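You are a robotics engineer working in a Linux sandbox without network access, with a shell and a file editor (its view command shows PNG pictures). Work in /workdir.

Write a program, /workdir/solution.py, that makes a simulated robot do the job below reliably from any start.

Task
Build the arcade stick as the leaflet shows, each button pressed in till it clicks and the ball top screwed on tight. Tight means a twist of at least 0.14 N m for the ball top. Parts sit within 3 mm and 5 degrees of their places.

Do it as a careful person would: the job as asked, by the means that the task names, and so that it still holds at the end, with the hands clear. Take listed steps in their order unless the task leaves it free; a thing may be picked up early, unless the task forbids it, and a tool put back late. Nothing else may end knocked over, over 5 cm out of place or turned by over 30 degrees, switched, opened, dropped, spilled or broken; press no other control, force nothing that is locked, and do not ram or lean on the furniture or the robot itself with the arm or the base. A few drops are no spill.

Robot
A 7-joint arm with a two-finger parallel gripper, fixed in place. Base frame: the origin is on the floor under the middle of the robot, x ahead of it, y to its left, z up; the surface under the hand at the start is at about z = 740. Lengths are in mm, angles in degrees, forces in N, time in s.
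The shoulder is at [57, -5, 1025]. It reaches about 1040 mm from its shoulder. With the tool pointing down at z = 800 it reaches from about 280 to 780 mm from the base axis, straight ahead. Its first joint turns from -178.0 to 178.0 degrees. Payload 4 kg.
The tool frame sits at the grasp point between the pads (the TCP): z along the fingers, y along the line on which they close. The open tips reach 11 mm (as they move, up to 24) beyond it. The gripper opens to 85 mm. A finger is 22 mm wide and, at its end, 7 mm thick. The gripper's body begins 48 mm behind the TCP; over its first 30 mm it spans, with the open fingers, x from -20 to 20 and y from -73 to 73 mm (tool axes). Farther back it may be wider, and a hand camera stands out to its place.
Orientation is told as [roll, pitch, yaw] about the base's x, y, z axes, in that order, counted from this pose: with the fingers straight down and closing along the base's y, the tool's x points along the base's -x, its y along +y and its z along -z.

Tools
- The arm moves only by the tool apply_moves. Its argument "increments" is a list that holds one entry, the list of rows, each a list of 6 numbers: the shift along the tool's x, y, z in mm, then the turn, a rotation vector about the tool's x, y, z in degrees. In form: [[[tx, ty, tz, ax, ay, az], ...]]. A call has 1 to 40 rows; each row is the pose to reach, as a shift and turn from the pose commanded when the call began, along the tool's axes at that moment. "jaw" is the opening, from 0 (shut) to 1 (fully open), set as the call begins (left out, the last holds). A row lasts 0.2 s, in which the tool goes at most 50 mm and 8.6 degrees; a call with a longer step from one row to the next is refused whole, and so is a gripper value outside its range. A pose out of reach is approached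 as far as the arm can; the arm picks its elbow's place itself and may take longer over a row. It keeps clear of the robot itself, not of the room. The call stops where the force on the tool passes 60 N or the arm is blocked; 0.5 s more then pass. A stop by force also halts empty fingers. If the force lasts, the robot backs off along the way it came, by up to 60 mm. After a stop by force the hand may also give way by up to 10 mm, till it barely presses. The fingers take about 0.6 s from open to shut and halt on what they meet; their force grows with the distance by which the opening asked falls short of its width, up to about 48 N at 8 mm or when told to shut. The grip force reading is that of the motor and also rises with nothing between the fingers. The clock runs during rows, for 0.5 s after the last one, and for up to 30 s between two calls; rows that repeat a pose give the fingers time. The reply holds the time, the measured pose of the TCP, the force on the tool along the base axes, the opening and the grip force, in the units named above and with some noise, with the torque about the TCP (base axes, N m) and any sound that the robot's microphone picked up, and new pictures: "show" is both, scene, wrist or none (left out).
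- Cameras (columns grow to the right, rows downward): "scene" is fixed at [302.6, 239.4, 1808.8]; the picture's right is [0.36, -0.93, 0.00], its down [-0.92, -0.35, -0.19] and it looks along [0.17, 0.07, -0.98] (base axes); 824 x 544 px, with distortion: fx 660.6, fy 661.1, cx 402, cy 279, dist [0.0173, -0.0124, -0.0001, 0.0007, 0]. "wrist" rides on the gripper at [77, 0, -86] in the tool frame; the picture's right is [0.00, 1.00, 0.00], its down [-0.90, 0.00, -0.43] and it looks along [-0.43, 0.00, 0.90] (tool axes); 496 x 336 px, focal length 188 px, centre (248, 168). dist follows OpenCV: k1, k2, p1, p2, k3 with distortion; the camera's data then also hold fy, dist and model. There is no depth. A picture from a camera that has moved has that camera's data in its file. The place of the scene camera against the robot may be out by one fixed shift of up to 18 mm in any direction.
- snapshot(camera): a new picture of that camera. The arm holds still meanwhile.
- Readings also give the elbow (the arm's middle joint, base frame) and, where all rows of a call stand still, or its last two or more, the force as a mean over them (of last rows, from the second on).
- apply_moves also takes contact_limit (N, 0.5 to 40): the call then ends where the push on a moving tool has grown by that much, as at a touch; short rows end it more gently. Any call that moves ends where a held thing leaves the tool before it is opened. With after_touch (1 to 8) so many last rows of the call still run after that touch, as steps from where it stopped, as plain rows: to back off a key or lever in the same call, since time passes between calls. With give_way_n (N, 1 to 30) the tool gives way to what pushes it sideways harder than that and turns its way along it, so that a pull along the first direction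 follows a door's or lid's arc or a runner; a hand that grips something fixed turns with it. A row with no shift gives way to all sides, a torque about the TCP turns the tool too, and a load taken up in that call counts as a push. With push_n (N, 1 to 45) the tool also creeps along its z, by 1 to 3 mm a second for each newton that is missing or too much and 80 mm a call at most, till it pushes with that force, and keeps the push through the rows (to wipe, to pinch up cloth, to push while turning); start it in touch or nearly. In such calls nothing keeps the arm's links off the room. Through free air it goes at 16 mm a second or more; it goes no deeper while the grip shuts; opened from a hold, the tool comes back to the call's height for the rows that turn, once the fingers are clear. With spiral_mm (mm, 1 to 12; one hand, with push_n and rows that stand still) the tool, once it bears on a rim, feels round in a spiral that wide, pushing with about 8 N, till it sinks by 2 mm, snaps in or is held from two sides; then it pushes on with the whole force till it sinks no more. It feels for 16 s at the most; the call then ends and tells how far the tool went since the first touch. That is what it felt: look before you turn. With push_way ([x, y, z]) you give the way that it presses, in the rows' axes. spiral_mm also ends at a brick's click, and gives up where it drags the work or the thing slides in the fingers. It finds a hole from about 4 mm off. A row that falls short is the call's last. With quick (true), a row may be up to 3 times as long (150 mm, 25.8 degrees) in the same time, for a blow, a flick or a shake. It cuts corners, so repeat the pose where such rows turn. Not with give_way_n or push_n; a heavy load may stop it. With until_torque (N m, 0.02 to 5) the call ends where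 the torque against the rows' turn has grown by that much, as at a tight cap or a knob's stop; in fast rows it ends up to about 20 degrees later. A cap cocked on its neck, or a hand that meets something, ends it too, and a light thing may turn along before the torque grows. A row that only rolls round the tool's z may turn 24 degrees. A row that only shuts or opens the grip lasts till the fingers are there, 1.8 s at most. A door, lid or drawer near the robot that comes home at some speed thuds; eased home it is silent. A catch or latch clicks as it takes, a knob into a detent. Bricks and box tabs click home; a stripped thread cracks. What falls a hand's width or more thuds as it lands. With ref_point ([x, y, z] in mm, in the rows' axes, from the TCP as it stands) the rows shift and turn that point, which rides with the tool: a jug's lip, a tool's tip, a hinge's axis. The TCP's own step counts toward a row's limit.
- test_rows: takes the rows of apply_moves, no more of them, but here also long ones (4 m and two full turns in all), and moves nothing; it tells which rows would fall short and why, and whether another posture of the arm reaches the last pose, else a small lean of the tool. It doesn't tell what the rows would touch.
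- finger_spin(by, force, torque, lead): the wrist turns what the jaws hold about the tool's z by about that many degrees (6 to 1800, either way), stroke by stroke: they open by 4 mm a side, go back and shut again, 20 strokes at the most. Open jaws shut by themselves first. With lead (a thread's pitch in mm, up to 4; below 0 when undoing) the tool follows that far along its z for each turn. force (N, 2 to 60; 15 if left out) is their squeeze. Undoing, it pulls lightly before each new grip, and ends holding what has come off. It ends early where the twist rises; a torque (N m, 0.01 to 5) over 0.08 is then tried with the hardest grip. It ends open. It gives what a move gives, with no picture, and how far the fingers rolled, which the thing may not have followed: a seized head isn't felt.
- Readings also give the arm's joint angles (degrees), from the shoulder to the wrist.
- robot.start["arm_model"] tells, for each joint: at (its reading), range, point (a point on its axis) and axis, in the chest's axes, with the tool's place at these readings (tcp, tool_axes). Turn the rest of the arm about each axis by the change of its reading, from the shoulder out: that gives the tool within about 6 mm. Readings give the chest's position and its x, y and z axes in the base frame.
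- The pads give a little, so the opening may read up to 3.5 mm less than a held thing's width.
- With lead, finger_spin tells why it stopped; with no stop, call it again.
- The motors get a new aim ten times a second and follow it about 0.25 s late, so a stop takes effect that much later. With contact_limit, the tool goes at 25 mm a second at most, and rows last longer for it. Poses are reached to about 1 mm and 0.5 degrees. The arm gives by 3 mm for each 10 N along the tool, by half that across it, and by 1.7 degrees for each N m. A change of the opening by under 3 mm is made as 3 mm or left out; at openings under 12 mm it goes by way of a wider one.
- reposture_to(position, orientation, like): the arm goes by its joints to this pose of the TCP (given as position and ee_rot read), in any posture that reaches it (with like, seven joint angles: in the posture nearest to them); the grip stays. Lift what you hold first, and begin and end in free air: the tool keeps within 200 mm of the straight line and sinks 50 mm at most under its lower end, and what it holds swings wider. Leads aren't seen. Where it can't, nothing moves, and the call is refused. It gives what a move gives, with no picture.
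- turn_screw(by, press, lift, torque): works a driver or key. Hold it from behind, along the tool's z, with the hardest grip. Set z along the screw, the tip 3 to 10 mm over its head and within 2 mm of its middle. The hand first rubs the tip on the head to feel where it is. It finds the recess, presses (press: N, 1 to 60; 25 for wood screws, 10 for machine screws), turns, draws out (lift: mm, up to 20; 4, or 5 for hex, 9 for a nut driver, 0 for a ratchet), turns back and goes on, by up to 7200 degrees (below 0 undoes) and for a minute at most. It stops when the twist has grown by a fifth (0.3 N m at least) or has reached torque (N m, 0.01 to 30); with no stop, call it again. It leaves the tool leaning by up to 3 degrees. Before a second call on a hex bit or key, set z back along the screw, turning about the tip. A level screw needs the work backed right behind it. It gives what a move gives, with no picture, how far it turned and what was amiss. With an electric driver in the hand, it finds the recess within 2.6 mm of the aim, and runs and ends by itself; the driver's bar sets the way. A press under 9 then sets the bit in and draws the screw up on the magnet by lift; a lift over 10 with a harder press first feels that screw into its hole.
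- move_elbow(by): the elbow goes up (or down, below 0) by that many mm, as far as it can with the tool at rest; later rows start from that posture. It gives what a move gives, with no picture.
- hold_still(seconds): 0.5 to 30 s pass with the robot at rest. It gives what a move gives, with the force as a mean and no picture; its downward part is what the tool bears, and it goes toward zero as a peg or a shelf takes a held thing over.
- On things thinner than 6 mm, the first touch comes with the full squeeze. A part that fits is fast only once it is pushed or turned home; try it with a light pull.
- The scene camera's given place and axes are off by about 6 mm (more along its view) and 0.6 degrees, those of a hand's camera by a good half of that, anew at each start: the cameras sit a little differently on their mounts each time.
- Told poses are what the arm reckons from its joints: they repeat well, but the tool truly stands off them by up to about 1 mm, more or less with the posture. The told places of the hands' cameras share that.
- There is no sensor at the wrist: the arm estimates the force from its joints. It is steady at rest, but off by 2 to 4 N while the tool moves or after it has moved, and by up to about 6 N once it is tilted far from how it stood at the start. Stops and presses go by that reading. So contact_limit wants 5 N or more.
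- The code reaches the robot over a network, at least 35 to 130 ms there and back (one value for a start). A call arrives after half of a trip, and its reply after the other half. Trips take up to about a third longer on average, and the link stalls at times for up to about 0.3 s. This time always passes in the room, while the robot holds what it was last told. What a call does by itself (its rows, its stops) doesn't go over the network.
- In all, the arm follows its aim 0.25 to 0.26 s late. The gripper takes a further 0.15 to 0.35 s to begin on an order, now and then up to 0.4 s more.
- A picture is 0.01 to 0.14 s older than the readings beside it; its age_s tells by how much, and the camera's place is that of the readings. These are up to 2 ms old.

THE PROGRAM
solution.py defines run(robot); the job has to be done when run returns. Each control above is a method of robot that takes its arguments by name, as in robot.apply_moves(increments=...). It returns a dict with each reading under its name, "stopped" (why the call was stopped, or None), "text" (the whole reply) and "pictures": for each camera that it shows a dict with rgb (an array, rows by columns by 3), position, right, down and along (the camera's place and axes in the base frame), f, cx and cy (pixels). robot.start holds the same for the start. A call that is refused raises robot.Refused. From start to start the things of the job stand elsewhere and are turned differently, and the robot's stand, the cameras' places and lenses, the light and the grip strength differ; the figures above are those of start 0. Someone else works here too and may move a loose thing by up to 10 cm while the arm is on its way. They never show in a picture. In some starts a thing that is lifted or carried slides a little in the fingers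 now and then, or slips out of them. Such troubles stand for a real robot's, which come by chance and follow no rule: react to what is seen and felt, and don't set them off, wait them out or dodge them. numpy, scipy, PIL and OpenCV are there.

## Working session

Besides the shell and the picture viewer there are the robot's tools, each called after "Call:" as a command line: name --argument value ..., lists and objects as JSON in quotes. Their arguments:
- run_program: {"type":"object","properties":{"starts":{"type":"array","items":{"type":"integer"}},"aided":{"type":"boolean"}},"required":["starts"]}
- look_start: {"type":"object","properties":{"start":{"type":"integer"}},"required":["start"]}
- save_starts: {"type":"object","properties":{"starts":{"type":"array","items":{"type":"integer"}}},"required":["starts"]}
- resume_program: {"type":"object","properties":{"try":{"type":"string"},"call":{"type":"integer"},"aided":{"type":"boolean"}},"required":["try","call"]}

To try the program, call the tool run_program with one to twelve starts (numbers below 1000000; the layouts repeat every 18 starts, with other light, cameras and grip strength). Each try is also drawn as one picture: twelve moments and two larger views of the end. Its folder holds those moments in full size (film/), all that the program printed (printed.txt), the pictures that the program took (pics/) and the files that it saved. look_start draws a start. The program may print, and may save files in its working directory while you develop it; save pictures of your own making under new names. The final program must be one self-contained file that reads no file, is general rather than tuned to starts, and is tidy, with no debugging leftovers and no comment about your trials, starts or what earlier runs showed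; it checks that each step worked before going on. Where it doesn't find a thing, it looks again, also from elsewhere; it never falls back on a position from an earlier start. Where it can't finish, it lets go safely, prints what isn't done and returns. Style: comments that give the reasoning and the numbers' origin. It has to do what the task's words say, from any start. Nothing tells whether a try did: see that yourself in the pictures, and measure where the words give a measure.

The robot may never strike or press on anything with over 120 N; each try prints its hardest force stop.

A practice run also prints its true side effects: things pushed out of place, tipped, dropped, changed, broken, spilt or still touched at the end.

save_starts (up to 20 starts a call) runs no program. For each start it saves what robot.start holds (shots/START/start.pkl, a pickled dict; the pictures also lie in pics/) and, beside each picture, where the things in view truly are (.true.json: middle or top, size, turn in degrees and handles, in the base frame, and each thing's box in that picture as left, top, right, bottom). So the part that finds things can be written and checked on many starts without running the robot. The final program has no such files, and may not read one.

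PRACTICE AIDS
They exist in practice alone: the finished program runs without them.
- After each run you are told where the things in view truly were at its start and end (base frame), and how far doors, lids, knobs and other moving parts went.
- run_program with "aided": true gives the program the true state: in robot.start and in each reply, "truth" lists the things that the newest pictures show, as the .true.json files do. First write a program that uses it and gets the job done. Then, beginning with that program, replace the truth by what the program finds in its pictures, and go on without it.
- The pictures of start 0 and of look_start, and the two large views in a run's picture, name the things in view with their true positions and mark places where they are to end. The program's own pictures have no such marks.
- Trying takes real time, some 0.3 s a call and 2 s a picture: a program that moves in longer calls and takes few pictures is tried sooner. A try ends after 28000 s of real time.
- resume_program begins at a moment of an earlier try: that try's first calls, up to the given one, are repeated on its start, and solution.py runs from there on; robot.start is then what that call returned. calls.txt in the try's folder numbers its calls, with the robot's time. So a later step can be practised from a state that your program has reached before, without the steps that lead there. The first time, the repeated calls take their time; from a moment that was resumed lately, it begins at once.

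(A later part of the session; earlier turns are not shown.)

```bash
cd /workdir && cat src/a_head.py src/b_see.py
```

```text
"""Builds the arcade stick as its leaflet shows.

The case is found by its pattern of holes, and a few views of those holes calibrate the hand
camera. The leaflet gives the colour of each big button. Every part is then looked at from close
by, stood up or brought nearer if need be, gripped, lined up with its place by another picture,
put in and made fast. A step that fails is begun again from a fresh look.

Lengths are in mm, angles in degrees and forces in N. A pose is (position, rotation matrix) in the
base frame. Sizes of things were measured from pictures, grip widths and touches.
"""
from contextlib import suppress
from dataclasses import dataclass, field
from itertools import product

import cv2
import numpy as np
from scipy import ndimage
from scipy.optimize import least_squares, minimize
from scipy.spatial import ConvexHull
from scipy.spatial.transform import Rotation

UP = np.array([0.0, 0.0, 1.0])
TABLE_GUESS = 740.0     # from the robot's description; the calibration refines it

# The case, in its own frame: origin in the middle of the panel, the stripe on the -y side.
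CASE_HALF = np.array([150.0, 100.0])
CASE_HEIGHT = 52.0
# In the leaflet's order: the three small holes, the back row, the front row.
HOLES = np.array([(25, 72, 0), (63, 72, 0), (101, 72, 0),
                  (-12, 4, 0), (25, 18, 0), (63, 18, 0), (101, 12, 0),
                  (-12, -38, 0), (25, -24, 0), (63, -24, 0), (101, -30, 0)], float)
HOLE_RADII = np.array([11.7] * 3 + [14.6] * 8)
SHAFT = np.array([-92.0, -12.0, 0.0])
STUD_TOP = 36.0         # the threaded end of the shaft, over the panel
SLEEVE_TOP = 26.0       # the top of the sleeve on the shaft
FLANGE = 1.6            # the middle of the flange of a button that has clicked in
SEATED_TOP = 7.0        # the top of that button
BALL_SEAT = 44.0        # the middle of the ball over the panel once it is screwed home
PEG_SEAT = 21.0         # the washer on the peg of its wooden block, over the table

# The leaflet is an A3 sheet on a stand. Sheet coordinates: u to the right from the middle of its
# lower edge, v up the sheet.
SHEET_HALF, SHEET_LENGTH, SHEET_LEAN = 210.0, 297.0, 28.0
PLAN_MIDDLE, PLAN_SCALE = np.array([100.0, 44.5]), 0.343    # its picture "from above"
DARK_PRINTS = ([(49, 10), (152, 10), (152, 79), (49, 79)],
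               [(-141, 88), (-43, 69), (-63, 13), (-159, 33)])

# Colours as (log red/green, log blue/green), less the same for the table top. That takes out
# both the brightness and the camera's colour cast.
TINTS = {'red': (1.05, 0.10), 'yellow': (0.10, -1.04), 'green': (-0.86, -0.44),
         'blue': (-0.68, 0.66)}
BEIGE = np.array([0.035, -0.095])       # the table top itself, against grey


@dataclass
class Shape:
    """A part as a stack of rings (radius, height), heights counted from where it is gripped."""
    rings: np.ndarray
    bite: float         # how far the fingertips reach past that place
    area: tuple         # the least and most that it shows from any side, in mm2, with slack
    tilts: tuple        # the tilts of its axis at which it rests

    @property
    def width(self):
        return 2 * self.rings[:, 0].max()

    @property
    def length(self):
        return np.ptp(self.rings[:, 1])

    def points(self, axis, count):
        rims = self.rings[:, :1, None] * circle(count) + self.rings[:, 1:, None] * UP
        return rims.reshape(-1, 3) @ swing(UP, axis).T

    def rest(self, axis):
        """The height of the gripping place when the part rests with its axis this way."""
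        slant = np.hypot(axis[0], axis[1])
        return (self.rings[:, 0] * slant - self.rings[:, 1] * axis[2]).max()


def button_shape(barrel, flange, plunger, area, tilts):
    rings = [(barrel, -19.1), (flange, -FLANGE), (flange, FLANGE), (plunger, SEATED_TOP - FLANGE)]
    return Shape(np.array(rings), 6, area, tilts)


LATITUDES = np.radians(np.linspace(-70.5, 90, 15))      # the ball has a flat round its thread
SHAPES = {colour: button_shape(14.1, 16.5, 12.0, (450, 1400), (0, 84, 180)) for colour in TINTS}
SHAPES.update(
    # The small button can also rest on the rims of its flange and plunger.
    white=button_shape(11.1, 13.5, 9.3, (330, 1000), (0, 84, 138, 180)),
    sleeve=Shape(np.array([(6.35, -20.0), (6.35, 6.0)]), 4, (80, 520), (0, 90)),
    washer=Shape(np.array([(18.2, -1.0), (18.2, 1.0)]), 4, (300, 1400), (0,)),
    ball=Shape(17.5 * np.c_[np.cos(LATITUDES), np.sin(LATITUDES)], 8, (450, 1400), (0, 54, 104)))
BUTTONS = [*TINTS, 'white']
BLACK = ['sleeve', 'washer']
LOOKS = {kind: 'red' if kind == 'ball' else kind for kind in SHAPES}


class Unfinished(Exception):
    """The job can't go on."""


class Mishap(Exception):
    """This attempt went wrong; the step can be begun again."""


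# ---------------------------------------------------------------------------- geometry

def turn(vector):
    return Rotation.from_rotvec(vector, degrees=True).as_matrix()


def turn_vector(matrix):
    return Rotation.from_matrix(matrix).as_rotvec(degrees=True)


def spin(angle):
    c, s = np.cos(np.radians(angle)), np.sin(np.radians(angle))
    return np.array([[c, -s, 0], [s, c, 0], [0, 0, 1.0]])


def norm(vector):
    return np.linalg.norm(vector, axis=-1)


def unit(vector):
    return vector / np.maximum(norm(vector), 1e-9)[..., None]


def angle_between(a, b):
    return np.degrees(np.arctan2(norm(np.cross(a, b)), np.dot(a, b)))


def heading(vector):
    return np.degrees(np.arctan2(vector[1], vector[0]))


def swing(a, b):
    """The shortest turn that takes direction a to direction b."""
    hinge = np.cross(a, b)
    if norm(hinge) < 1e-7:      # in line: any hinge across them will do
        hinge = np.cross(a, (0.6, 0.8, 0))
    return turn(unit(hinge) * angle_between(a, b))


def apart(a, b):
    """Distance as seen from above."""
    return norm((a - b)[..., :2])


def circle(count):
    angles = np.linspace(0, 2 * np.pi, count, endpoint=False)
    return np.c_[np.cos(angles), np.sin(angles), np.zeros(count)]


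def place(frame, points):
    """Points of a level frame (x, y, z, yaw) in the base frame."""
    return np.asarray(points, float) @ spin(frame[3]).T + frame[:3]


def local(frame, points):
    return (np.asarray(points, float) - frame[:3]) @ spin(frame[3])


def on_sheet(leaflet, uv):
    """Sheet coordinates in the base frame. The leaflet's own x points away from its reader."""
    u, v = np.moveaxis(np.asarray(uv, float), -1, 0)
    lean = np.radians(SHEET_LEAN)
    return place(leaflet, np.stack([v * np.sin(lean), -u, v * np.cos(lean)], -1))


# ---------------------------------------------------------------------------- seeing

FINGER_ROW = 185        # the fingers show in the hand picture from this row down


class View:
    """A picture with its camera. The mount is the camera's error: a shift and a turn."""

    def __init__(self, pictures, camera, mount=np.zeros(6)):
        picture = pictures[camera]
        self.rgb = picture['rgb'].astype(np.float32)
        self.size = np.array(self.rgb.shape[1::-1])
        self.finger_row = FINGER_ROW if camera == 'wrist' else self.size[1]
        self.burnt = (self.rgb.min(-1) - 246) / 200     # above 0 where overexposed to plain white
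        left, _, right = np.linalg.svd(np.array([picture[k] for k in ('right', 'down', 'along')]).T)
        self.told = np.array(picture['position'], float), left @ right
        self.focal = np.array([picture['f'], picture.get('fy', picture['f'])])
        self.centre = np.array([picture['cx'], picture['cy']]) - 0.5
        self.barrel = picture.get('dist', [0.0])[0]
        self.remount(mount)
        self.anchored = False       # whether its place has been set right by the edges of the holes
        log = np.log(cv2.GaussianBlur(self.rgb, (0, 0), 0.7) + 4)
        self.tone = np.dstack([log[..., 0] - log[..., 1], log[..., 2] - log[..., 1], log[..., 1]])

    def remount(self, mount):
        origin, axes = self.told
        self.origin, self.axes = origin + axes @ mount[:3], axes @ turn(mount[3:6])

    def pixel(self, points):
        q = (points - self.origin) @ self.axes
        n = q[..., :2] / np.maximum(q[..., 2:], 1e-3)
        return n * (1 + self.barrel * np.minimum(norm(n), 1)[..., None] ** 2) * self.focal + self.centre

    def ray(self, pixels):
        n = (np.asarray(pixels, float) - self.centre) / self.focal
        n = n / (1 + self.barrel * norm(n)[..., None] ** 2)
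        return unit(np.concatenate([n, np.ones_like(n[..., :1])], -1) @ self.axes.T)

    def on_plane(self, pixels, z):
        ray = self.ray(pixels)
        return self.origin + ray * (z - self.origin[2]) / np.minimum(ray[..., 2:], -1e-3)

    def shows(self, pixels):
        return ((pixels > 2) & (pixels < self.size - 3)).all(-1)

    def sample(self, image, points):
        """The image at a 2-D array of base-frame points; NaN outside the picture."""
        return cv2.remap(image, self.pixel(points).astype(np.float32), None, cv2.INTER_LINEAR,
                         borderValue=(np.nan,) * 3)

    def balance(self, tint):
        """Counts colour and brightness from those of the table top."""
        self.tone[..., :2] -= tint
        table = (abs(self.tone[..., :2]) < 0.03).all(-1) & (self.rgb[..., 1] > 70)
        self.tone[..., 2] -= np.median(self.tone[table, 2]) if table.sum() > 500 else np.log(170)
        return self


def table_tint(views, case, likely, within):
    """The commonest colour on the table round the case, as this camera shows it, near a likely one."""
    spots = np.stack([radius * circle(200) for radius in range(190, 420, 8)])
    spots = place(case, spots - CASE_HEIGHT * UP)
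    tone = np.concatenate([view.sample(view.tone, spots).reshape(-1, 3) for view in views])
    tone = tone[(tone[:, 2] > np.log(75)) & (tone[:, 2] < np.log(238))]     # lit, but not burnt out
    steps = np.arange(-within, within + 0.001, 0.005)
    counts = np.histogram2d(*(tone[:, :2] - likely).T, [steps, steps])[0]
    counts = ndimage.gaussian_filter(counts, 2, mode='constant')
    if counts.max() < 1:
        return likely
    return likely + steps[list(np.unravel_index(counts.argmax(), counts.shape))] + 0.0025


def finger_tint(view):
    """The colour of the open fingers' links, which are grey and too dark to be overexposed."""
    return np.median(view.tone[270:325, np.r_[70:140, 356:426], :2], (0, 1))


def likeness(view, look):
    """An image that is above 0 where the picture shows this kind of surface.

    Each bound lies about half-way to the colour next to it, so that 0 falls on the outline.
    """
    a, b, light = np.moveaxis(view.tone, -1, 0)
    if look == 'blue':          # overexposed, it turns cyan
        b = np.where(view.rgb[..., 2] > 248, np.maximum(b, -a), b)
    if look in TINTS:
        tint = np.array(TINTS[look]) / norm(TINTS[look]) ** 2
        along, across = a * tint[0] + b * tint[1], abs(a * tint[1] - b * tint[0])
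        bounds = [along - 0.38, 0.5 * along - across, light + 2.3]
    elif look == 'white':       # (-0.04, 0.11): bluer than the table, less so than the panel
        # Its top is often too bright to keep that hue, but then it outshines what lies round it.
        lit = np.minimum(cv2.morphologyEx(light, cv2.MORPH_TOPHAT, np.ones((51, 51), np.uint8)), light)
        slack = np.clip(0.3 * (lit - 0.03), 0, 0.045)
        hue = np.min([b - 0.055, 0.165 - b, a + 0.085, 0.03 - a], 0) + slack
        return np.maximum(np.minimum(hue, light + 0.5), view.burnt)
    elif look == 'washer':      # black, but with a sheen that can be as light as the table
        black = np.minimum(-0.9 - light, 0.35 - np.hypot(a, b)) / 4
        return np.maximum(np.min([b - 0.04, 0.03 - a, a + 0.2, 0.35 - light], 0), black)
    elif look == 'sleeve':      # black and narrow: judged against what lies round it
        round_it = cv2.morphologyEx(light, cv2.MORPH_CLOSE, np.ones((25, 25), np.uint8))
        bounds = [round_it - light - 0.6, 0.3 - np.hypot(a, b), 4 * (b - a + 0.16)]
    elif look == 'wood':        # (0.09, -0.10)
        bounds = [a - b - 0.1, 0.4 - a + b, a - 0.03, light + 0.7]
    elif look == 'panel':       # (-0.10, 0.19)
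        bounds = [b - a - 0.2, 0.5 - b + a, light + 0.8]
    else:                       # the table, shadows included
        bounds = [0.045 - abs(a), 0.055 - abs(b), light + 0.8, -view.burnt]
    return np.min(bounds, 0)


def patches(mask, least):
    """The pixels (column, row) of each connected patch of at least so many."""
    _, labels, stats, _ = cv2.connectedComponentsWithStats(mask.astype(np.uint8), connectivity=4)
    for label, (x, y, w, h, area) in enumerate(stats):
        if label and area >= least:
            yield np.argwhere(labels[y:y + h, x:x + w] == label)[:, ::-1] + (x, y)


def ring_round(view, pixels):
    """The (rows, columns) of 24 pixels just outside a patch."""
    middle, ways = pixels.mean(0), circle(24)[:, :2]
    rim = cv2.convexHull(pixels.astype(np.int32))[:, 0] - middle
    ring = middle + ways * ((rim @ ways.T).max(0) + 3)[:, None]
    return tuple(np.clip(ring.round().astype(int), 0, view.size - 1).T[::-1])


def at_finger(view, pixels, opening):
    """Whether a patch may be, or touch, a finger. At the tips a mm is 1.39 pixels."""
    if opening is None:
        return False
    aside = abs(pixels[:, 0] - view.centre[0]) > 1.39 * (opening / 2 - 2)
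    return (aside & (pixels[:, 1] >= FINGER_ROW)).any()


def find_case(view, z):
    """The rough frame of the case from its holes, empty or with buttons in them, or None."""
    light = view.tone[..., 2]
    masks = [light < cv2.morphologyEx(light, cv2.MORPH_CLOSE, np.ones((45, 45), np.uint8)) - 0.75]
    masks[0] &= norm(view.tone[..., :2]) < 0.7
    masks += [likeness(view, colour) > 0.15 for colour in TINTS]
    spots = []
    for pixels in (p for mask in masks for p in patches(mask, 25) if len(p) < 2500):
        points = view.on_plane(pixels, z)[:, :2]
        least, most = 4 * np.sqrt(abs(np.linalg.eigvalsh(np.cov(points.T))))
        if least > 14 and most < 42:
            spots.append(points.mean(0) @ [1, 1j])
    # As complex numbers, two spots taken for two holes give the turn by one division.
    spots, holes = np.array(spots), HOLES[:, :2] @ [1, 1j]
    best, gaps = 6.3, None      # most of the eleven holes have to agree
    far_apart = (3, 6), (7, 10), (0, 2), (4, 6), (8, 10), (0, 8), (2, 10)
    for p, q, (i, j) in product(spots, spots, far_apart):
        factor = (q - p) / (holes[j] - holes[i])
        if abs(abs(factor) - 1) < 0.07:
            gap = abs((p + factor * (holes - holes[i]))[:, None] - spots)
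            score = np.maximum(1 - (gap.min(1) / 6) ** 2, 0).sum()
            if score > best:
                best, gaps = score, gap
    if gaps is None:
        return None
    met = gaps.min(1) < 6
    holes, spots = holes[met], spots[gaps.argmin(1)[met]]
    factor = np.exp(1j * np.angle(np.vdot(holes - holes.mean(), spots - spots.mean())))
    middle = spots.mean() - factor * holes.mean()
    return np.array([middle.real, middle.imag, z, np.degrees(np.angle(factor))])
< truncated lines 336-348 >
... * 29)
    return np.concatenate(points), np.concatenate(normals)


def find_edges(view, points, normals, span):
    """Where the picture gets lighter along each normal: pixels, their normals, and which hold."""
    pixels = view.pixel(points)
    along = unit(view.pixel(points + 0.1 * np.cross(UP, normals)) - pixels)
    across = np.c_[along[:, 1], -along[:, 0]]
    across *= np.sign(((view.pixel(points + 0.1 * normals) - pixels) * across).sum(1))[:, None]
    steps = np.arange(-span, span + 0.1, 0.25)
    lines = (pixels[:, None] + steps[:, None] * across[:, None]).astype(np.float32)
    # Blue is the channel in which the orange stripe is as dark as the holes.
    profiles = cv2.remap(view.rgb[..., 2], lines, None, cv2.INTER_CUBIC, borderMode=cv2.BORDER_REPLICATE)
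    slopes = 4 * ndimage.gaussian_filter1d(profiles, 2, axis=1, order=1, mode='nearest')
    peak = slopes[:, 1:-1].argmax(1) + 1
    before, top, after = (slopes[np.arange(len(peak)), peak + k] for k in (-1, 0, 1))
    between = 0.5 * (before - after) / np.minimum(before - 2 * top + after, -1e-6)
    edges = pixels + (steps[peak] + between / 4)[:, None] * across
    return edges, across, (top > 8) & (abs(between) < 0.6)


def over_fingers(view, pixels, holding):
    """Which pixels of a picture neither the fingers, wide open if empty, nor a held part can cover."""
    between = abs(pixels[:, 0] - view.centre[0]) < (32 if holding else 48)
    return view.shows(pixels) & (pixels[:, 1] < view.finger_row + between * (-20 if holding else 80))


def calibrate(views, cases, empty):
    """A camera's mount, the case's frame and the misfit in pixels, from views of the empty holes."""
    points, normals = (marks[:24 * len(empty)] for marks in panel_marks(empty))
    guess = np.r_[np.zeros(6), cases[0], 0.0]       # the last number: how much blur widens a hole

    def misses(x):
        # The given error of the mount keeps what the views can't tell from drifting.
        found = [x[:3] / 6, x[3:6] / 0.6, [(x[8] - cases[0][2]) / 5]]
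        for view, (pixels, across, good) in zip(views, edges):
            view.remount(x[:6])
            model = view.pixel(place(x[6:10], points + x[10] * normals))
            found.append(((model - pixels) * across).sum(1)[good])
        return np.concatenate(found)

    frames = cases
    for span in (4, 3, 2, 2):
        edges = []
        for view, frame in zip(views, frames):
            view.remount(guess[:6])
            rims = place(frame, points)
            pixels, across, good = find_edges(view, rims, normals @ spin(frame[3]).T, span)
            edges.append((pixels, across, good & over_fingers(view, view.pixel(rims), False)))
        guess = least_squares(misses, guess, loss='soft_l1', f_scale=0.3).x
        frames = [guess[6:10]] * len(views)
    return guess[:6], guess[6:10], np.median(abs(misses(guess)))


def anchor(view, case, empty):
    """Moves a scene view so that it has the case at this frame, if it shows the case."""
    seen = find_case(view, case[2])
    if seen is None or apart(seen[:3], case[:3]) > 40:
        return
    if len(empty) > 6:      # the holes' edges also tell the turn and the distance
        _, seen, misfit = calibrate([view], [seen], empty)
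        view.anchored = misfit < 0.3
    view.origin, view.axes = place(case, local(seen, view.origin)), spin(case[3] - seen[3]) @ view.axes


def track_case(view, case, empty, spot, holding):
    """The frame of the case, refined by the marks near a spot on it; None if they don't fit."""
    points, normals = panel_marks(empty)
    weights = 60 / (60 + apart(points, spot))
    guess = np.zeros(4)     # a shift, a turn about the spot, and how much blur widens the dark

    def frame(x):
        yaw = case[3] + x[2]
        return np.r_[place(case, spot) + (x[0], x[1], 0) - spin(yaw) @ spot, yaw]

    def marks(x):
        return place(frame(x), points + x[3] * normals)

    def misses(x):
        return ((view.pixel(marks(x)) - pixels) * across).sum(1)

    for span in (5, 3, 2):
        seen = over_fingers(view, view.pixel(marks(guess)), holding)
        pixels, across, good = find_edges(view, marks(guess), normals @ spin(frame(guess)[3]).T, span)
        good &= seen
        guess = least_squares(lambda x: np.r_[(misses(x) * weights)[good], x / (10, 10, 2, 1)], guess,
                              loss='cauchy', f_scale=0.1 * span).x
    fitting = good & (abs(misses(guess)) < 0.8)
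    near = seen & (apart(points, spot) < 40)
    # The marks at the spot itself have to fit, not only the like ones beside it.
    if fitting[near].sum() < max(10, 0.55 * near.sum()) or fitting.sum() < 0.5 * seen.sum():
        return None
    return frame(guess)


def sheet_template():
    """Sheet coordinates over the leaflet's lowest row of pictures, and 1 where that is dark."""
    grid = np.dstack(np.meshgrid(np.arange(-200, 201, 4.0), np.arange(2, 95, 4.0)))
    depth = [[max(cv2.pointPolygonTest(np.float32(shape), tuple(p), True) for shape in DARK_PRINTS)
              for p in row] for row in grid]
    return grid, np.clip(0.5 + np.float32(depth) / 4, 0, 1)


def find_leaflet(view, case, guess=None):
    """The leaflet's frame and how well it fits (up to 1), by its two dark pictures."""
    grid, dark = sheet_template()
    shade = cv2.GaussianBlur(-view.rgb.min(-1), (0, 0), 0.7)
    if guess is None:
        # It stands on the table behind the case, facing the robot more or less.
        best = -1
        strip = np.dstack(np.meshgrid(np.arange(-600, 601, 4.0), grid[:, 0, 1]))
        for yaw, behind in product(azimuth(case) + np.arange(-48, 49, 4), range(90, 500, 8)):
            frame = np.r_[place(np.r_[case[:3], yaw], (behind, 0, -CASE_HEIGHT)), yaw]
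            seen = np.nan_to_num(view.sample(shade, on_sheet(frame, strip)), nan=-128)
            scores = cv2.matchTemplate(seen, dark, cv2.TM_CCOEFF_NORMED)[0]
            if scores.max() > best:
                best, guess = scores.max(), np.r_[on_sheet(frame, (4 * scores.argmax() - 400, 0)), yaw]

    def misfit(x):
        seen = view.sample(shade, on_sheet(guess + (x[0], x[1], 0, x[2] / 3), grid))
        shown = np.isfinite(seen)
        return -np.corrcoef(seen[shown], dark[shown])[0, 1] if dark[shown].sum() > 300 else 1.0

    fit = minimize(misfit, np.zeros(3), method='Nelder-Mead',
                   options={'initial_simplex': np.r_[np.zeros((1, 3)), 8 * np.eye(3)], 'xatol': 0.1})
    return guess + (fit.x[0], fit.x[1], 0, fit.x[2] / 3), -fit.fun


def read_colours(view, leaflet):
    """The colours of the eight big buttons in the picture "from above"; None if unclear."""
    dots = on_sheet(leaflet, PLAN_MIDDLE + PLAN_SCALE * HOLES[3:, None, :2] + 2 * circle(8)[:, :2])
    scores = [np.median(view.sample(likeness(view, colour), dots), 1) for colour in TINTS]
    colours = [list(TINTS)[i] for i in np.argmax(scores, 0)]
    clear = np.max(scores, 0).min() > -0.1 and all(colours.count(colour) == 2 for colour in TINTS)
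    return colours if clear else None


@dataclass(eq=False)
class Part:
    """A loose part. Its place is that of the spot where it is gripped."""
    look: str
    at: np.ndarray
    floor: float                    # the height of what it rests on
    outlines: list                  # (camera place, rays along its outline) for each view
    kind: str = None                # known once its shape has been fitted
    axis: np.ndarray = field(default_factory=UP.copy)
    propped: bool = False           # whether it may lean on something or sit in a hole
    on_peg: bool = False
    in_the_open: bool = True        # whether it was seen with its ground all round it

    @property
    def shape(self):
        return SHAPES[self.kind or self.look]

    @property
    def on_head(self):
        return self.kind in BUTTONS and self.axis[2] < -0.5

    def handle(self, axes):
        """Where along its axis a hand turned this way takes it, and its width there."""
        if self.kind != 'ball' and abs(self.axis @ axes[:, 1]) > 0.9:       # end to end
            return self.shape.rings[0, 1] + self.shape.length / 2, self.shape.length
        if self.on_head:        # by the end of the barrel
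            return -14.0, 2 * self.shape.rings[0, 0]
        return 0.0, self.shape.width

    def span(self, axes):
        """How much room it takes between the fingers of a hand turned this way."""
        return max(self.handle(axes)[1], self.shape.width)

    @property
    def flat(self):
        return self.at[2] - self.floor < 4 and not self.on_peg

    @property
    def seen_from(self):
        return norm(self.outlines[-1][0] - self.at)

    @property
    def from_afar(self):
        return self.seen_from > 500


def trace(view, image, pixels):
    """Rays along the outline of a patch, to a quarter of a pixel."""
    low, high = np.maximum(pixels.min(0) - 3, 0), pixels.max(0) + 4
    piece = image[low[1]:high[1], low[0]:high[0]].astype(np.float32)
    own = np.zeros(piece.shape, bool)
    own[tuple((pixels - low).T[::-1])] = True
    piece = np.where(own, abs(piece), -abs(piece))
    fine = np.argwhere(cv2.resize(piece, None, fx=4, fy=4) > 0)[:, ::-1]
    return view.ray(low + (cv2.convexHull(fine.astype(np.int32))[:, 0] - 1.5) / 4)


def outline_misses(part, shape, at, axis, widening):
    """How far the shape's outline passes the seen ones: a row of 32 directions for each view."""
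    points = shape.points(axis, 36) + at
    if axis[2] > 0.5:       # what has sunk into a hole doesn't show
        points += np.maximum(part.floor - points[:, 2:], 0) * axis / axis[2]
    found = []
    for origin, rays in part.outlines:
        frame = swing(UP, unit(rays.mean(0)))
        reach = [(q[:, :2] / q[:, 2:] @ circle(32)[:, :2].T).max(0)
                 for q in ((points - origin) @ frame, rays @ frame)]
        found.append((reach[0] - reach[1]) * norm(at - origin) + widening)
    return np.array(found)


def fit_outlines(part, shape, pose, start):
    """Fits pose(x), a place and an axis, to the outlines. Returns the misfit in mm and those."""
    def misses(x):      # the last number is the blur's widening, which has to stay small
        return np.r_[outline_misses(part, shape, *pose(x), x[-1]).ravel(), 3 * x[-1]]

    fit = least_squares(misses, [*start, 0], loss='soft_l1', f_scale=0.4, max_nfev=25)
    return np.sqrt(2 * fit.cost / len(fit.fun)), *pose(fit.x)


def fit_part(part):
    """Sets the part's kind, place and axis to those that explain its outlines best.

    Returns the misfit in mm and by how much the next best explanation is worse.
    """
    fits = []
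    for kind in (k for k in SHAPES if LOOKS[k] == part.look):
        shape = SHAPES[kind]
        for tilt in shape.tilts[:1] if kind == 'ball' else shape.tilts:
            def resting(x):
                axis = spin(x[2]) @ turn((0, tilt, 0)) @ UP
                return np.array([x[0], x[1], part.floor + shape.rest(axis)]), axis

            ways = range(0, 360, 90) if tilt % 180 else [0]
            misfit, at, axis = min((fit_outlines(part, shape, resting, [*part.at[:2], way])
                                    for way in ways), key=lambda f: f[0])
            # Parts mostly stand; lying ones have one more freedom, which flatters them.
            fits.append((misfit + 0.1 * (0 < tilt < 180), kind, at, axis))
    if part.propped and len(part.outlines) > 1 and min(fit[0] for fit in fits) > 0.5:
        for index, (_, kind, at, axis) in enumerate(fits):
            free = fit_outlines(part, SHAPES[kind], lambda x: (x[:3], turn(4 * x[3:6]) @ axis),
                                [*at, 0, 0, 0])
            fits[index] = min(fits[index], (free[0] + 0.15, kind, *free[1:]), key=lambda f: f[0])
    fits.sort(key=lambda f: f[0])
    misfit, part.kind, part.at, part.axis = fits[0]
    rivals = [fit[0] for fit in fits if fit[1] != part.kind or angle_between(fit[3], part.axis) > 25]
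    return misfit, min(rivals, default=np.inf) - misfit


def place_by_cap(view, part):
    """Where a standing button is, by the sides and far edge of its flange: its barrel may not show."""
    cap = view.on_plane(view.pixel(view.origin + 100 * part.outlines[-1][1]), part.at[2] + 1)
    away = unit((part.at - view.origin) * (1, 1, 0))
    side = np.cross(UP, away)
    radius = np.ptp(cap @ side) / 2
    return ((cap @ side).max() - radius) * side + ((cap @ away).max() - radius) * away + part.at[2] * UP


def spoilt_view(part):
    """The number of a view whose outline glare or something behind has spoilt, or None."""
    errors = outline_misses(part, part.shape, part.at, part.axis, 0).std(1)
    return errors.argmax() if errors.max() > max(0.7, 1.8 * errors.min()) else None


def find_thread(view, ball):
    """The direction from the ball's middle to its threaded hole and how clearly it shows."""
    red = cv2.GaussianBlur(view.rgb[..., 0], (0, 0), 0.8)
    size = norm(view.pixel(ball + 6 * view.axes[:, 0]) - view.pixel(ball))     # the hole is 6 mm wide
    disc = cv2.getStructuringElement(cv2.MORPH_ELLIPSE, (2 * int(size) + 1,) * 2)
    darkness = 1 - red / cv2.morphologyEx(red, cv2.MORPH_CLOSE, disc)
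    facing = unit(view.origin - ball)
    slants = np.radians(np.arange(0, 72, 2))[:, None, None]
    ways = (np.sin(slants) * circle(120) + np.cos(slants) * UP) @ swing(UP, facing).T
    seen = np.nan_to_num(view.sample(darkness, ball + 16.5 * ways))
    weights = np.maximum(seen - 0.6 * seen.max(), 0) * np.sin(slants[..., 0] + 0.02)
    way = unit((ways * weights[..., None]).sum((0, 1)))
    return way, seen.max()


def shows_button(view, case, hole, kind):
    """Whether a picture shows this colour right over the hole and not round it."""
    flange = SHAPES[kind].width / 2
    rings = [HOLES[hole] + 3 * UP + radius * circle(24) for radius in (0.7 * flange, flange + 3.5)]
    (inside, outside), (_, burnt) = (view.sample(image, place(case, rings)) > 0
                                     for image in (likeness(view, kind), view.burnt))
    return inside.mean() > 0.8 and (outside & ~burnt).mean() < 0.4


def sleeve_width(view, case):
    """How wide the black on the shaft is, in a slanting view that has the panel behind it."""
    foot = place(case, SHAFT)
    side = unit(np.cross(foot - view.origin, UP))
    across = np.arange(-11, 11.1, 0.5)[:, None] * side
    blue = view.sample(view.rgb[..., 2], foot + np.array([across + z * UP for z in range(19, 24)]))
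    rings = [SHAFT + radius * circle(48) for radius in (24, 44)]
    panel = view.sample(view.rgb[..., 2], place(case, rings))
    return 22.5 * (blue < 0.45 * np.nanmedian(panel)).mean()


def washer_share(view, case):
    """How much of the place of the washer's rim looks unlike the panel beside it, even in glare."""
    rings = [SHAFT + 2 * UP + radius * circle(48) for radius in (15, 22)]
    rim, panel = view.sample(view.tone, place(case, rings))
    a, b, light = (rim - panel).T
    return ((abs(light) > 0.12) | (a - b > 0.04)).mean()
```

```bash
cd /workdir && cat src/c_world.py src/d_arm.py
```

```text
# ---------------------------------------------------------------------------- the table

def box_distance(points, half):
    """Distance to a box that has its top at the origin and goes down without end."""
    beyond = np.concatenate([abs(points[..., :2]) - half, points[..., 2:]], -1)
    return norm(np.maximum(beyond, 0)) + np.minimum(beyond.max(-1), 0)


class World:
    """What has been seen on the table so far."""
    CELLS = np.dstack([*np.mgrid[-900:1100:10, -1000:1000:10], np.zeros((200, 200))])

    def __init__(self, case):
        self.case = case
        self.table = case[2] - CASE_HEIGHT
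        self.leaflet = None
        self.block = None       # the wooden block on whose middle peg the washer lies
        self.parts = []
        self.filled = {}        # hole -> kind of the button in it
        self.wanted = set(LOOKS.values())
        self.dropped = set(TINTS)       # the looks that are also sought on the panel
        self.votes = np.zeros(self.CELLS.shape[:2])     # above 0 where mostly seen as table top
        self.top = np.float32(case[:2] + 200 * circle(8)[:, :2])        # the outline of the top
        self.fence = None       # the sides (normal, offset) of the top and the robot's own place

    @property
    def empty(self):
        return [hole for hole in range(len(HOLES)) if hole not in self.filled]

    def holes_with(self, kind):
        return [HOLES[hole] for hole in self.filled if self.filled[hole] == kind]

    def inside(self, point):
        """How far a point lies inside the table top, as far as that has been seen."""
        return cv2.pointPolygonTest(self.top, tuple(point[:2].tolist()), True)

    def floor(self, point):
        """The height of the panel or the table under a point."""
        return self.case[2] if (abs(local(self.case, point)[:2]) < CASE_HALF).all() else self.table

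    def expect(self, kind, at, dropped=False):
        """Lists a part that has left the fingers here; any sighting of it will replace that."""
        if dropped:
            self.dropped.add(LOOKS[kind])
        self.parts.append(Part(LOOKS[kind], at, self.floor(at), [(at + 2000 * UP, None)], kind))

    def forget(self, spot, within):
        self.parts = [part for part in self.parts if apart(part.at, spot) > within]

    def take(self, part):
        """Strikes off a gripped part, with any sightings on the panel that were never confirmed."""
        self.forget(part.at, 18)
        self.parts = [other for other in self.parts if other.floor < self.case[2] - 10
                      or other.kind is not None and not other.from_afar]

    def leaflet_distance(self, points):
        if self.leaflet is None:
            return np.full(points.shape[:-1], np.inf)
        x, y, z = np.moveaxis(local(self.leaflet, points), -1, 0)
        c, s = np.cos(np.radians(SHEET_LEAN)), np.sin(np.radians(SHEET_LEAN))
        # The stand is about 200 deep; 8 mm are kept for the error of the fit.
        return np.max([z * s - x * c, abs(y) - SHEET_HALF, z - SHEET_LENGTH * c, x - 200], 0) - 8

    def clearance(self, points, ignoring=()):
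        """The least distance from the points to anything that stands on the table, or to it."""
        gaps = [points[:, 2] - self.table, self.leaflet_distance(points),
                box_distance(local(self.case, points), CASE_HALF)]
        if self.fence is not None:      # the furniture round the table is up to 200 mm higher
            beyond = (points[:, :2] @ self.fence[:, :2].T + self.fence[:, 2]).max(1)
            gaps.append(np.maximum(35 - beyond, points[:, 2] - self.table - 200))
        posts = [(*place(self.case, SHAFT + STUD_TOP * UP), 7)]
        posts += [(*place(self.case, HOLES[hole] + (height + FLANGE) * UP), radius)
                  for hole, kind in self.filled.items() for radius, height in SHAPES[kind].rings[2:]]
        posts += [(*part.at[:2], part.at[2] + part.shape.rest(-part.axis),
                   part.shape.width / 2 + 2 + 8 * norm(part.axis[:2]))
                  for part in self.parts if part not in ignoring]
        if self.block is not None:
            gaps.append(box_distance(local(self.block, points), (90, 30)))
            posts += [(*place(self.block, (x, 0, 13)), 5) for x in (-60, 60)]
        posts = np.array(posts)
        low = points[points[:, 2] < posts[:, 2].max() + 40, None]
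        if len(low):
            beside, above = apart(low, posts[:, :3]) - posts[:, 3], low[..., 2] - posts[:, 2]
            past_rim = (beside > 0) & (above > 0)
            gaps.append(np.where(past_rim, np.hypot(beside, above), np.maximum(beside, above)))
        return min(gap.min() for gap in gaps)

    def loose(self, view, look):
        """The likeness of a look, less the fixed things with which a loose part might merge."""
        image = likeness(view, look)
        button = (SHAPES[look].points(UP, 24) + 2 * UP).clip((-99, -99, 0)) * 1.08
        fixed = [place(self.case, hole + button) for hole in self.holes_with(look)]
        if look in BLACK:
            foot = SHAFT + 7.5 * circle(24)
            fixed.append(place(self.case, np.r_[foot, foot + STUD_TOP * UP]))
        if look == 'washer' and look in self.dropped:       # its sheen is nearly as blue as the panel
            seen = view.on_plane(np.indices(view.size).T, self.case[2])
            on_panel = (abs(local(self.case, seen)[..., :2]) < CASE_HALF + 2).all(-1)
            image[on_panel] = np.minimum(image, -likeness(view, 'panel'))[on_panel]
        if look == 'white' and self.leaflet is not None:
            for u in np.arange(-SHEET_HALF, SHEET_HALF, 30):        # its foot, piece by piece
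                fixed.append(on_sheet(self.leaflet, list(product((u, u + 30), (-3, 50)))))
        for points in fixed:
            if ((points - view.origin) @ view.axes[:, 2]).min() > 20:
                outline = cv2.convexHull(view.pixel(points).round().astype(np.int32))
                cv2.fillConvexPoly(image, outline, -0.05)
        return image

    def dazzled(self, view, part):
        """Whether the ground round a white part is so overexposed that its outline is lost."""
        if part.look != 'white':
            return False
        ground = part.at + np.array([radius * circle(24) for radius in (24, 30)])
        burnt, white = (view.sample(image, ground) for image in (view.burnt, self.loose(view, 'white')))
        return (burnt > -0.03).mean() > 0.15 or (white > 0).mean() > 0.5

    def footing(self, view, look, middle, share):
        """What a patch would rest on: the height of that, and how much of it shows round the patch.

        None if it can't be a loose part. The shares are those of each ground round the patch.
        """
        on_panel = local(self.case, view.on_plane(middle, self.case[2] + SHAPES[look].length / 4))
        if (abs(on_panel[:2]) < CASE_HALF).all():
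            fixed = [*HOLES, SHAFT] if look in BLACK else self.holes_with(look)
            if look not in self.dropped or any(apart(spot, on_panel) < 13 for spot in fixed):
                return None
            return self.case[2], share['panel'] + share['table'] + (look in TINTS)
        peg = view.on_plane(middle, self.table + PEG_SEAT)
        if look == 'washer' and (share['wood'] > 0.3
                                 or self.block is not None and apart(peg, self.block[:3]) < 25):
            return peg[2], 1
        return self.table, share['table'] + min(share['wood'], 0.25) + 0.3 * (look in TINTS)

    def sightings(self, view, opening):
        """The loose parts in a picture. The opening is None for the scene camera."""
        grounds = {look: likeness(view, look) > 0 for look in ('table', 'wood', 'panel')}
        grounds['table'] |= view.burnt > -0.05
        for look in sorted(self.wanted):
            image, shape = self.loose(view, look), SHAPES[look]
            mask = ndimage.binary_opening(image > 0, np.ones((3, 3)))
            for pixels in patches(mask, 15):
                whole = view.shows(pixels).all() and not at_finger(view, pixels, opening)
                if len(pixels) > 8000 or not whole:
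                    continue
                middle, ring = pixels.mean(0), ring_round(view, pixels)
                share = {ground: where[ring].mean() for ground, where in grounds.items()}
                floor, ground = self.footing(view, look, middle, share) or (self.table, 0)
                on_peg = self.table + 10 < floor < self.case[2] - 10
                core = (middle + 0.3 * (pixels - middle)).round().astype(int)
                hollow = on_peg or mask[core[:, 1], core[:, 0]].mean() < 0.5
                # The middle of a standing part's outline is about half its height up.
                at = view.on_plane(middle, floor + shape.length / 2)
                scale = norm(at - view.origin) / view.focal[0]
                area = len(pixels) * scale ** 2 * (view.ray(middle) @ view.axes[:, 2]) ** 3
                if look == 'sleeve':        # shadows and seams are thinner and less black
                    stout = 4 * np.sqrt(abs(np.linalg.eigvalsh(np.cov(pixels.T))[0])) * scale
                    if stout < 10 or np.percentile(view.tone[pixels[:, 1], pixels[:, 0], 2], 20) > -1.0:
                        continue
                if (ground > 0.45 and shape.area[0] < area < shape.area[1]
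                        and (look in TINTS or hollow == (look == 'washer'))
                        and 230 < apart(at, SHOULDER) < 980 and apart(at, self.case[:3]) < 700
                        and self.leaflet_distance(np.linspace(view.origin, at, 60)).min() > -8):
                    at[2] = floor + shape.rest(UP)
                    yield Part(look, at, floor, [(view.origin, trace(view, image, pixels))],
                               propped=floor > self.table or share['wood'] > 0.1, on_peg=on_peg,
                               in_the_open=ground > 0.8)

    def note_furniture(self, view, bare):
        """Updates the outline of the table top and the place of the block."""
        cells = self.CELLS + self.table * UP
        seen = view.sample(bare, cells)
        steep = apart(cells, view.origin) < 2.2 * (view.origin[2] - self.table)
        other = (seen < 0) & (view.sample(view.burnt, cells) < -0.05)
        self.votes += steep * ((seen > 0) - 0.4 * other)        # the arm may merely hide the top
        # Light spots on the floor are small, or don't reach as far as the case.
        pieces = [self.CELLS[p[:, 1], p[:, 0]]
                  for p in patches(ndimage.binary_opening(self.votes > 0, np.ones((3, 3))), 150)]
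        pieces = [piece for piece in pieces if apart(piece, self.case[:3]).min() < 260]
        if pieces:
            self.top = cv2.convexHull(np.float32(np.concatenate(pieces)[:, :2]))
            around = np.r_[self.top[:, 0], (SHOULDER + 300 * circle(12))[:, :2]]
            self.fence = ConvexHull(around).equations
        for pixels in patches(likeness(view, 'wood') > 0, 400):
            top = view.on_plane(pixels, self.table + 12)        # the block is 180 x 60 x 12
            middle, sides, yaw = cv2.minAreaRect(np.float32(top[:, :2]))
            if abs(max(sides) - 183) < 15 and abs(min(sides) - 63) < 15:
                self.block = np.array([*middle, self.table + 12, yaw + 90 * (sides[1] > sides[0])])

    def note(self, view, opening=None):
        """Adds what a picture shows, and returns the parts that it shows."""
        bare = likeness(view, 'table')
        bare[view.finger_row:] = np.maximum(bare[view.finger_row:], 0)      # the fingers are no evidence
        self.note_furniture(view, bare)
        seen = list(self.sightings(view, opening))
        for part in seen:
            # The scene camera's places are out by up to 30 mm.
            known = [old for old in self.parts if apart(old.at, part.at)
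                     < (35 if old.look == part.look and (old.from_afar or part.from_afar) else 22)]
            # Of two sightings of one part, the nearer one is kept.
            if not any(old.look == part.look and old.seen_from < part.seen_from for old in known):
                self.parts = [old for old in self.parts if old not in known] + [part]
        if opening is not None:     # a part is gone if a near view shows bare table all round its place
            self.parts = [part for part in self.parts if apart(part.at, view.origin) > 200 or not (
                view.sample(bare, part.at + np.array([5 * circle(8), 12 * circle(8)])) > 0).all()]
        return seen

    def clear_spots(self, part):
        """Places for setting a part down, well inside the table and the arm's reach, best first."""
        cells = self.CELLS[abs(apart(self.CELLS, SHOULDER) - 530) < 120][::3] + self.table * UP
        cells = cells[[self.inside(cell) > 65 for cell in cells]]
        others = np.array([p.at for p in self.parts if p is not part] + [place(self.case, SHAFT)])
        room = [apart(cells[:, None], others).min(1) - 18, self.leaflet_distance(cells) - 30,
                box_distance(local(self.case, cells + CASE_HEIGHT * UP), CASE_HALF) - 20]
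        if self.block is not None:
            room.append(box_distance(local(self.block, cells), (90, 30)))
        score = np.minimum(np.min(room, 0), 90) - 0.06 * apart(cells, part.at) \
            - 0.1 * abs(apart(cells, SHOULDER) - 530)
        return cells[np.argsort(-score)][:200:40]


# ---------------------------------------------------------------------------- the arm

# Link lengths from robot.start["arm_model"]; the shoulder lies on the first joint's axis.
SHOULDER = np.array([60.0, 0.0, 1025.0])
UPPER_ARM, FOREARM, HAND = 420.8, 314.3, 309.5
POINTING_DOWN = np.diag([-1.0, 1.0, -1.0])
FULL_OPENING = 85.0
HALF_FINGER = 11.0


def azimuth(point):
    return heading(point[:2] - SHOULDER[:2])


def tool_axes(point, twist=0.0, lean=0.0):
    """Fingers down, the camera outward turned by the twist, the tips leaning toward the camera."""
    return spin(azimuth(point) + 180 + twist) @ POINTING_DOWN @ turn((0, lean, 0))


def fingertip(opening):
    """How far the tips reach past the TCP: they swing on links 57.5 mm long."""
    return np.sqrt(57.5 ** 2 - (opening / 2 - 5.5) ** 2) - 32.1


def hand_points(opening):
    """Points that fill out the hand, in the tool frame."""
    half, tip = opening / 2, fingertip(opening)
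    boxes = [((-11, 11), (half, half + 7), (tip - 16, tip), 8),             # a fingertip
             ((-11, 11), (half, half + 12), (tip - 36, tip - 24), 8),
             ((-20, 20), (half, half + 14), (tip - 50, tip - 40), 14),      # its links
             ((-13, 13), (half + 14, half + 32), (tip - 58, tip - 46), 14),
             ((-20, 20), (0, min(half + 45, 73)), (-78, -50), 15),          # the body
             ((-58, 40), (0, 30), (-125, -75), 20),
             ((62, 102), (0, 16), (-118, -80), 16),                         # the camera
             ((-46, 70), (0, 47), (-200, -140), 30),                        # the wrist
             ((-46, 46), (0, 46), (-330, -230), 46)]
    points = np.array([p for *sides, step in boxes for p in product(
        *(np.linspace(a, b, int(np.ceil((b - a) / step)) + 1) for a, b in sides))])
    return np.r_[points, points * (1, -1, 1)]


def strain(pose):
    """How awkward a pose is with the elbow up: 0 at best, infinite where it can't be held."""
    at, axes = pose
    wrist = at - HAND * axes[:, 2] - SHOULDER
    reach = norm(wrist)
    if not 262 < reach < 726:       # the elbow's stop, and 9 mm short of a straight arm
        return np.inf
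    corner = np.arccos((reach ** 2 + FOREARM ** 2 - UPPER_ARM ** 2) / (2 * reach * FOREARM))
    slope, outward = np.arccos(wrist[2] / reach) + corner, unit(wrist * (1, 1, 0))
    forearm, below = (np.sin(a) * outward + np.cos(a) * UP for a in (slope, slope + np.pi / 2))
    bend = angle_between(forearm, axes[:, 2])
    roll = angle_between(np.cross(axes[:, 2], forearm), axes[:, 1])
    # Joint 6 ends at 117 degrees and joint 7 at 175. The hand has to stay bent down from the
    # forearm: passing through a straight wrist makes joints 5 and 7 whirl.
    if not 22 < bend < 112 or roll > 145 or below @ axes[:, 2] < 0.2:
        return np.inf
    return (roll / 110) ** 2 + (max(reach - 705, 0) / 12) ** 2


def posture(pose):
    """A pose as six numbers between which the arm can move without winding up its wrist."""
    at, axes = pose
    turned = spin(-azimuth(at) - 180) @ axes @ POINTING_DOWN
    lean = swing(UP, turned[:, 2])
    return np.r_[at, heading((lean.T @ turned)[:, 0]), turn_vector(lean)[:2]]


def route(start, goal, stride):
    """Poses along the straight line to the goal, each within one row of the one before."""
    first, last = posture(start), posture(goal)
    count = max(1, int(np.ceil(norm(goal[0] - start[0]) / stride)))
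    while True:
        poses = [(x[:3], spin(azimuth(x) + 180) @ turn((*x[4:], 0)) @ spin(x[3]) @ POINTING_DOWN)
                 for x in np.linspace(first, last, count + 1)]
        widest = max(norm(turn_vector(a[1].T @ b[1])) for a, b in zip(poses, poses[1:]))
        if widest < 8.3:            # a row may turn by 8.6 degrees
            return poses[1:]
        count = max(count + 1, int(count * widest / 8.3))


class Arm:
    """The robot's calls, in terms of poses in the base frame."""

    def __init__(self, robot):
        self.robot = robot
        self.grip = None        # the opening at which the fingers hold a part
        self.clicked = False
        self.take(robot.start)

    @property
    def pose(self):
        return self.aim, self.axes

    @property
    def flipped(self):
        """Whether the wrist has gone over to its other way of holding a pose."""
        return self.reply['joint angles'][5] < 0 or abs(self.reply['joint angles'][4]) > 130

    def take(self, reply, aim=None):
        self.reply = reply
        self.at = np.array(reply['position'], float)
        # Rows count from the pose last commanded, about which the readings scatter by 0.3 mm.
        self.aim = self.at if aim is None or norm(self.at - aim) > 2 else aim + (self.at - aim) / 5
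        self.axes = Rotation.from_euler('xyz', reply['ee_rot'], degrees=True).as_matrix() @ POINTING_DOWN
        self.opening = reply['gripper_width']
        self.clicked |= any(word in str(reply.get('heard')) for word in ('snap', 'click'))
        if self.grip is not None and self.opening < self.grip - 7:
            self.grip = None
            raise Mishap('the part slipped out of the fingers')
        return reply

    def follow(self, poses, opening=None, show=None, in_free_air=False, **options):
        """Runs through the poses. Returns whether a touch, where one was asked for, ended it."""
        if opening is not None:
            options['jaw'] = float(min(opening / FULL_OPENING, 1))
        while poses:
            # Leaning swings the elbow out sideways, so it is put back up every 30 degrees.
            if in_free_air and abs(self.reply['joint angles'][2]) > 25:
                self.take(self.robot.move_elbow(by=250), self.aim)
            catching_up = route(self.pose, poses[0], 45)[:-1]
            if len(catching_up) > 2:
                raise Mishap('the arm fell short of a pose')
            poses = catching_up + poses
            # Twenty rows turn by less than half a circle, so their rotation vectors stay in line.
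            leans = [angle_between(axes[:, 2], self.axes[:, 2]) for _, axes in poses[:20]]
            count = next((i for i, lean in enumerate(leans) if lean > 35), 20)
            batch, poses = poses[:count], poses[count:]
            rows = [np.r_[(at - self.aim) @ self.axes, turn_vector(self.axes.T @ axes)]
                    for at, axes in batch]
            if show and not poses:
                options['show'] = show
            reply = self.robot.apply_moves(increments=[np.array(rows).tolist()], **options)
            self.take(reply, None if reply['stopped'] or 'push_n' in options else batch[-1][0])
            if reply['stopped']:
                if 'contact_limit' in options or 'push_n' in options:
                    return True
                raise Mishap(f'the arm was stopped: {reply["stopped"]}')
        return False

    def go(self, pose, stride=35, **options):
        return self.follow(route(self.pose, pose, stride), **options)

    def rise(self, by):
        self.go((self.aim + by * UP, self.axes), 20)

    def stay(self, rows, **options):
        return self.follow([self.pose] * rows, **options)

    def feel(self, pose, limit=7):
        """Goes slowly toward a pose; returns whether it met something on the way."""
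        return self.go(pose, 3, contact_limit=limit)

    def push(self, force, **options):
        self.stay(4, push_n=force, push_way=(-UP @ self.axes).tolist(), **options)

    def open(self, opening):
        self.grip = None
        self.stay(4, opening=opening)

    def reposture(self, point):
        """Brings the elbow up and the wrist to the middle of its range, as strain() assumes."""
        angle = float(azimuth(point))
        self.take(self.robot.reposture_to(position=point.tolist(), orientation=[0, 0, angle - 180],
                                          like=[angle, 30, 0, 80, 0, 70, 0]))
```

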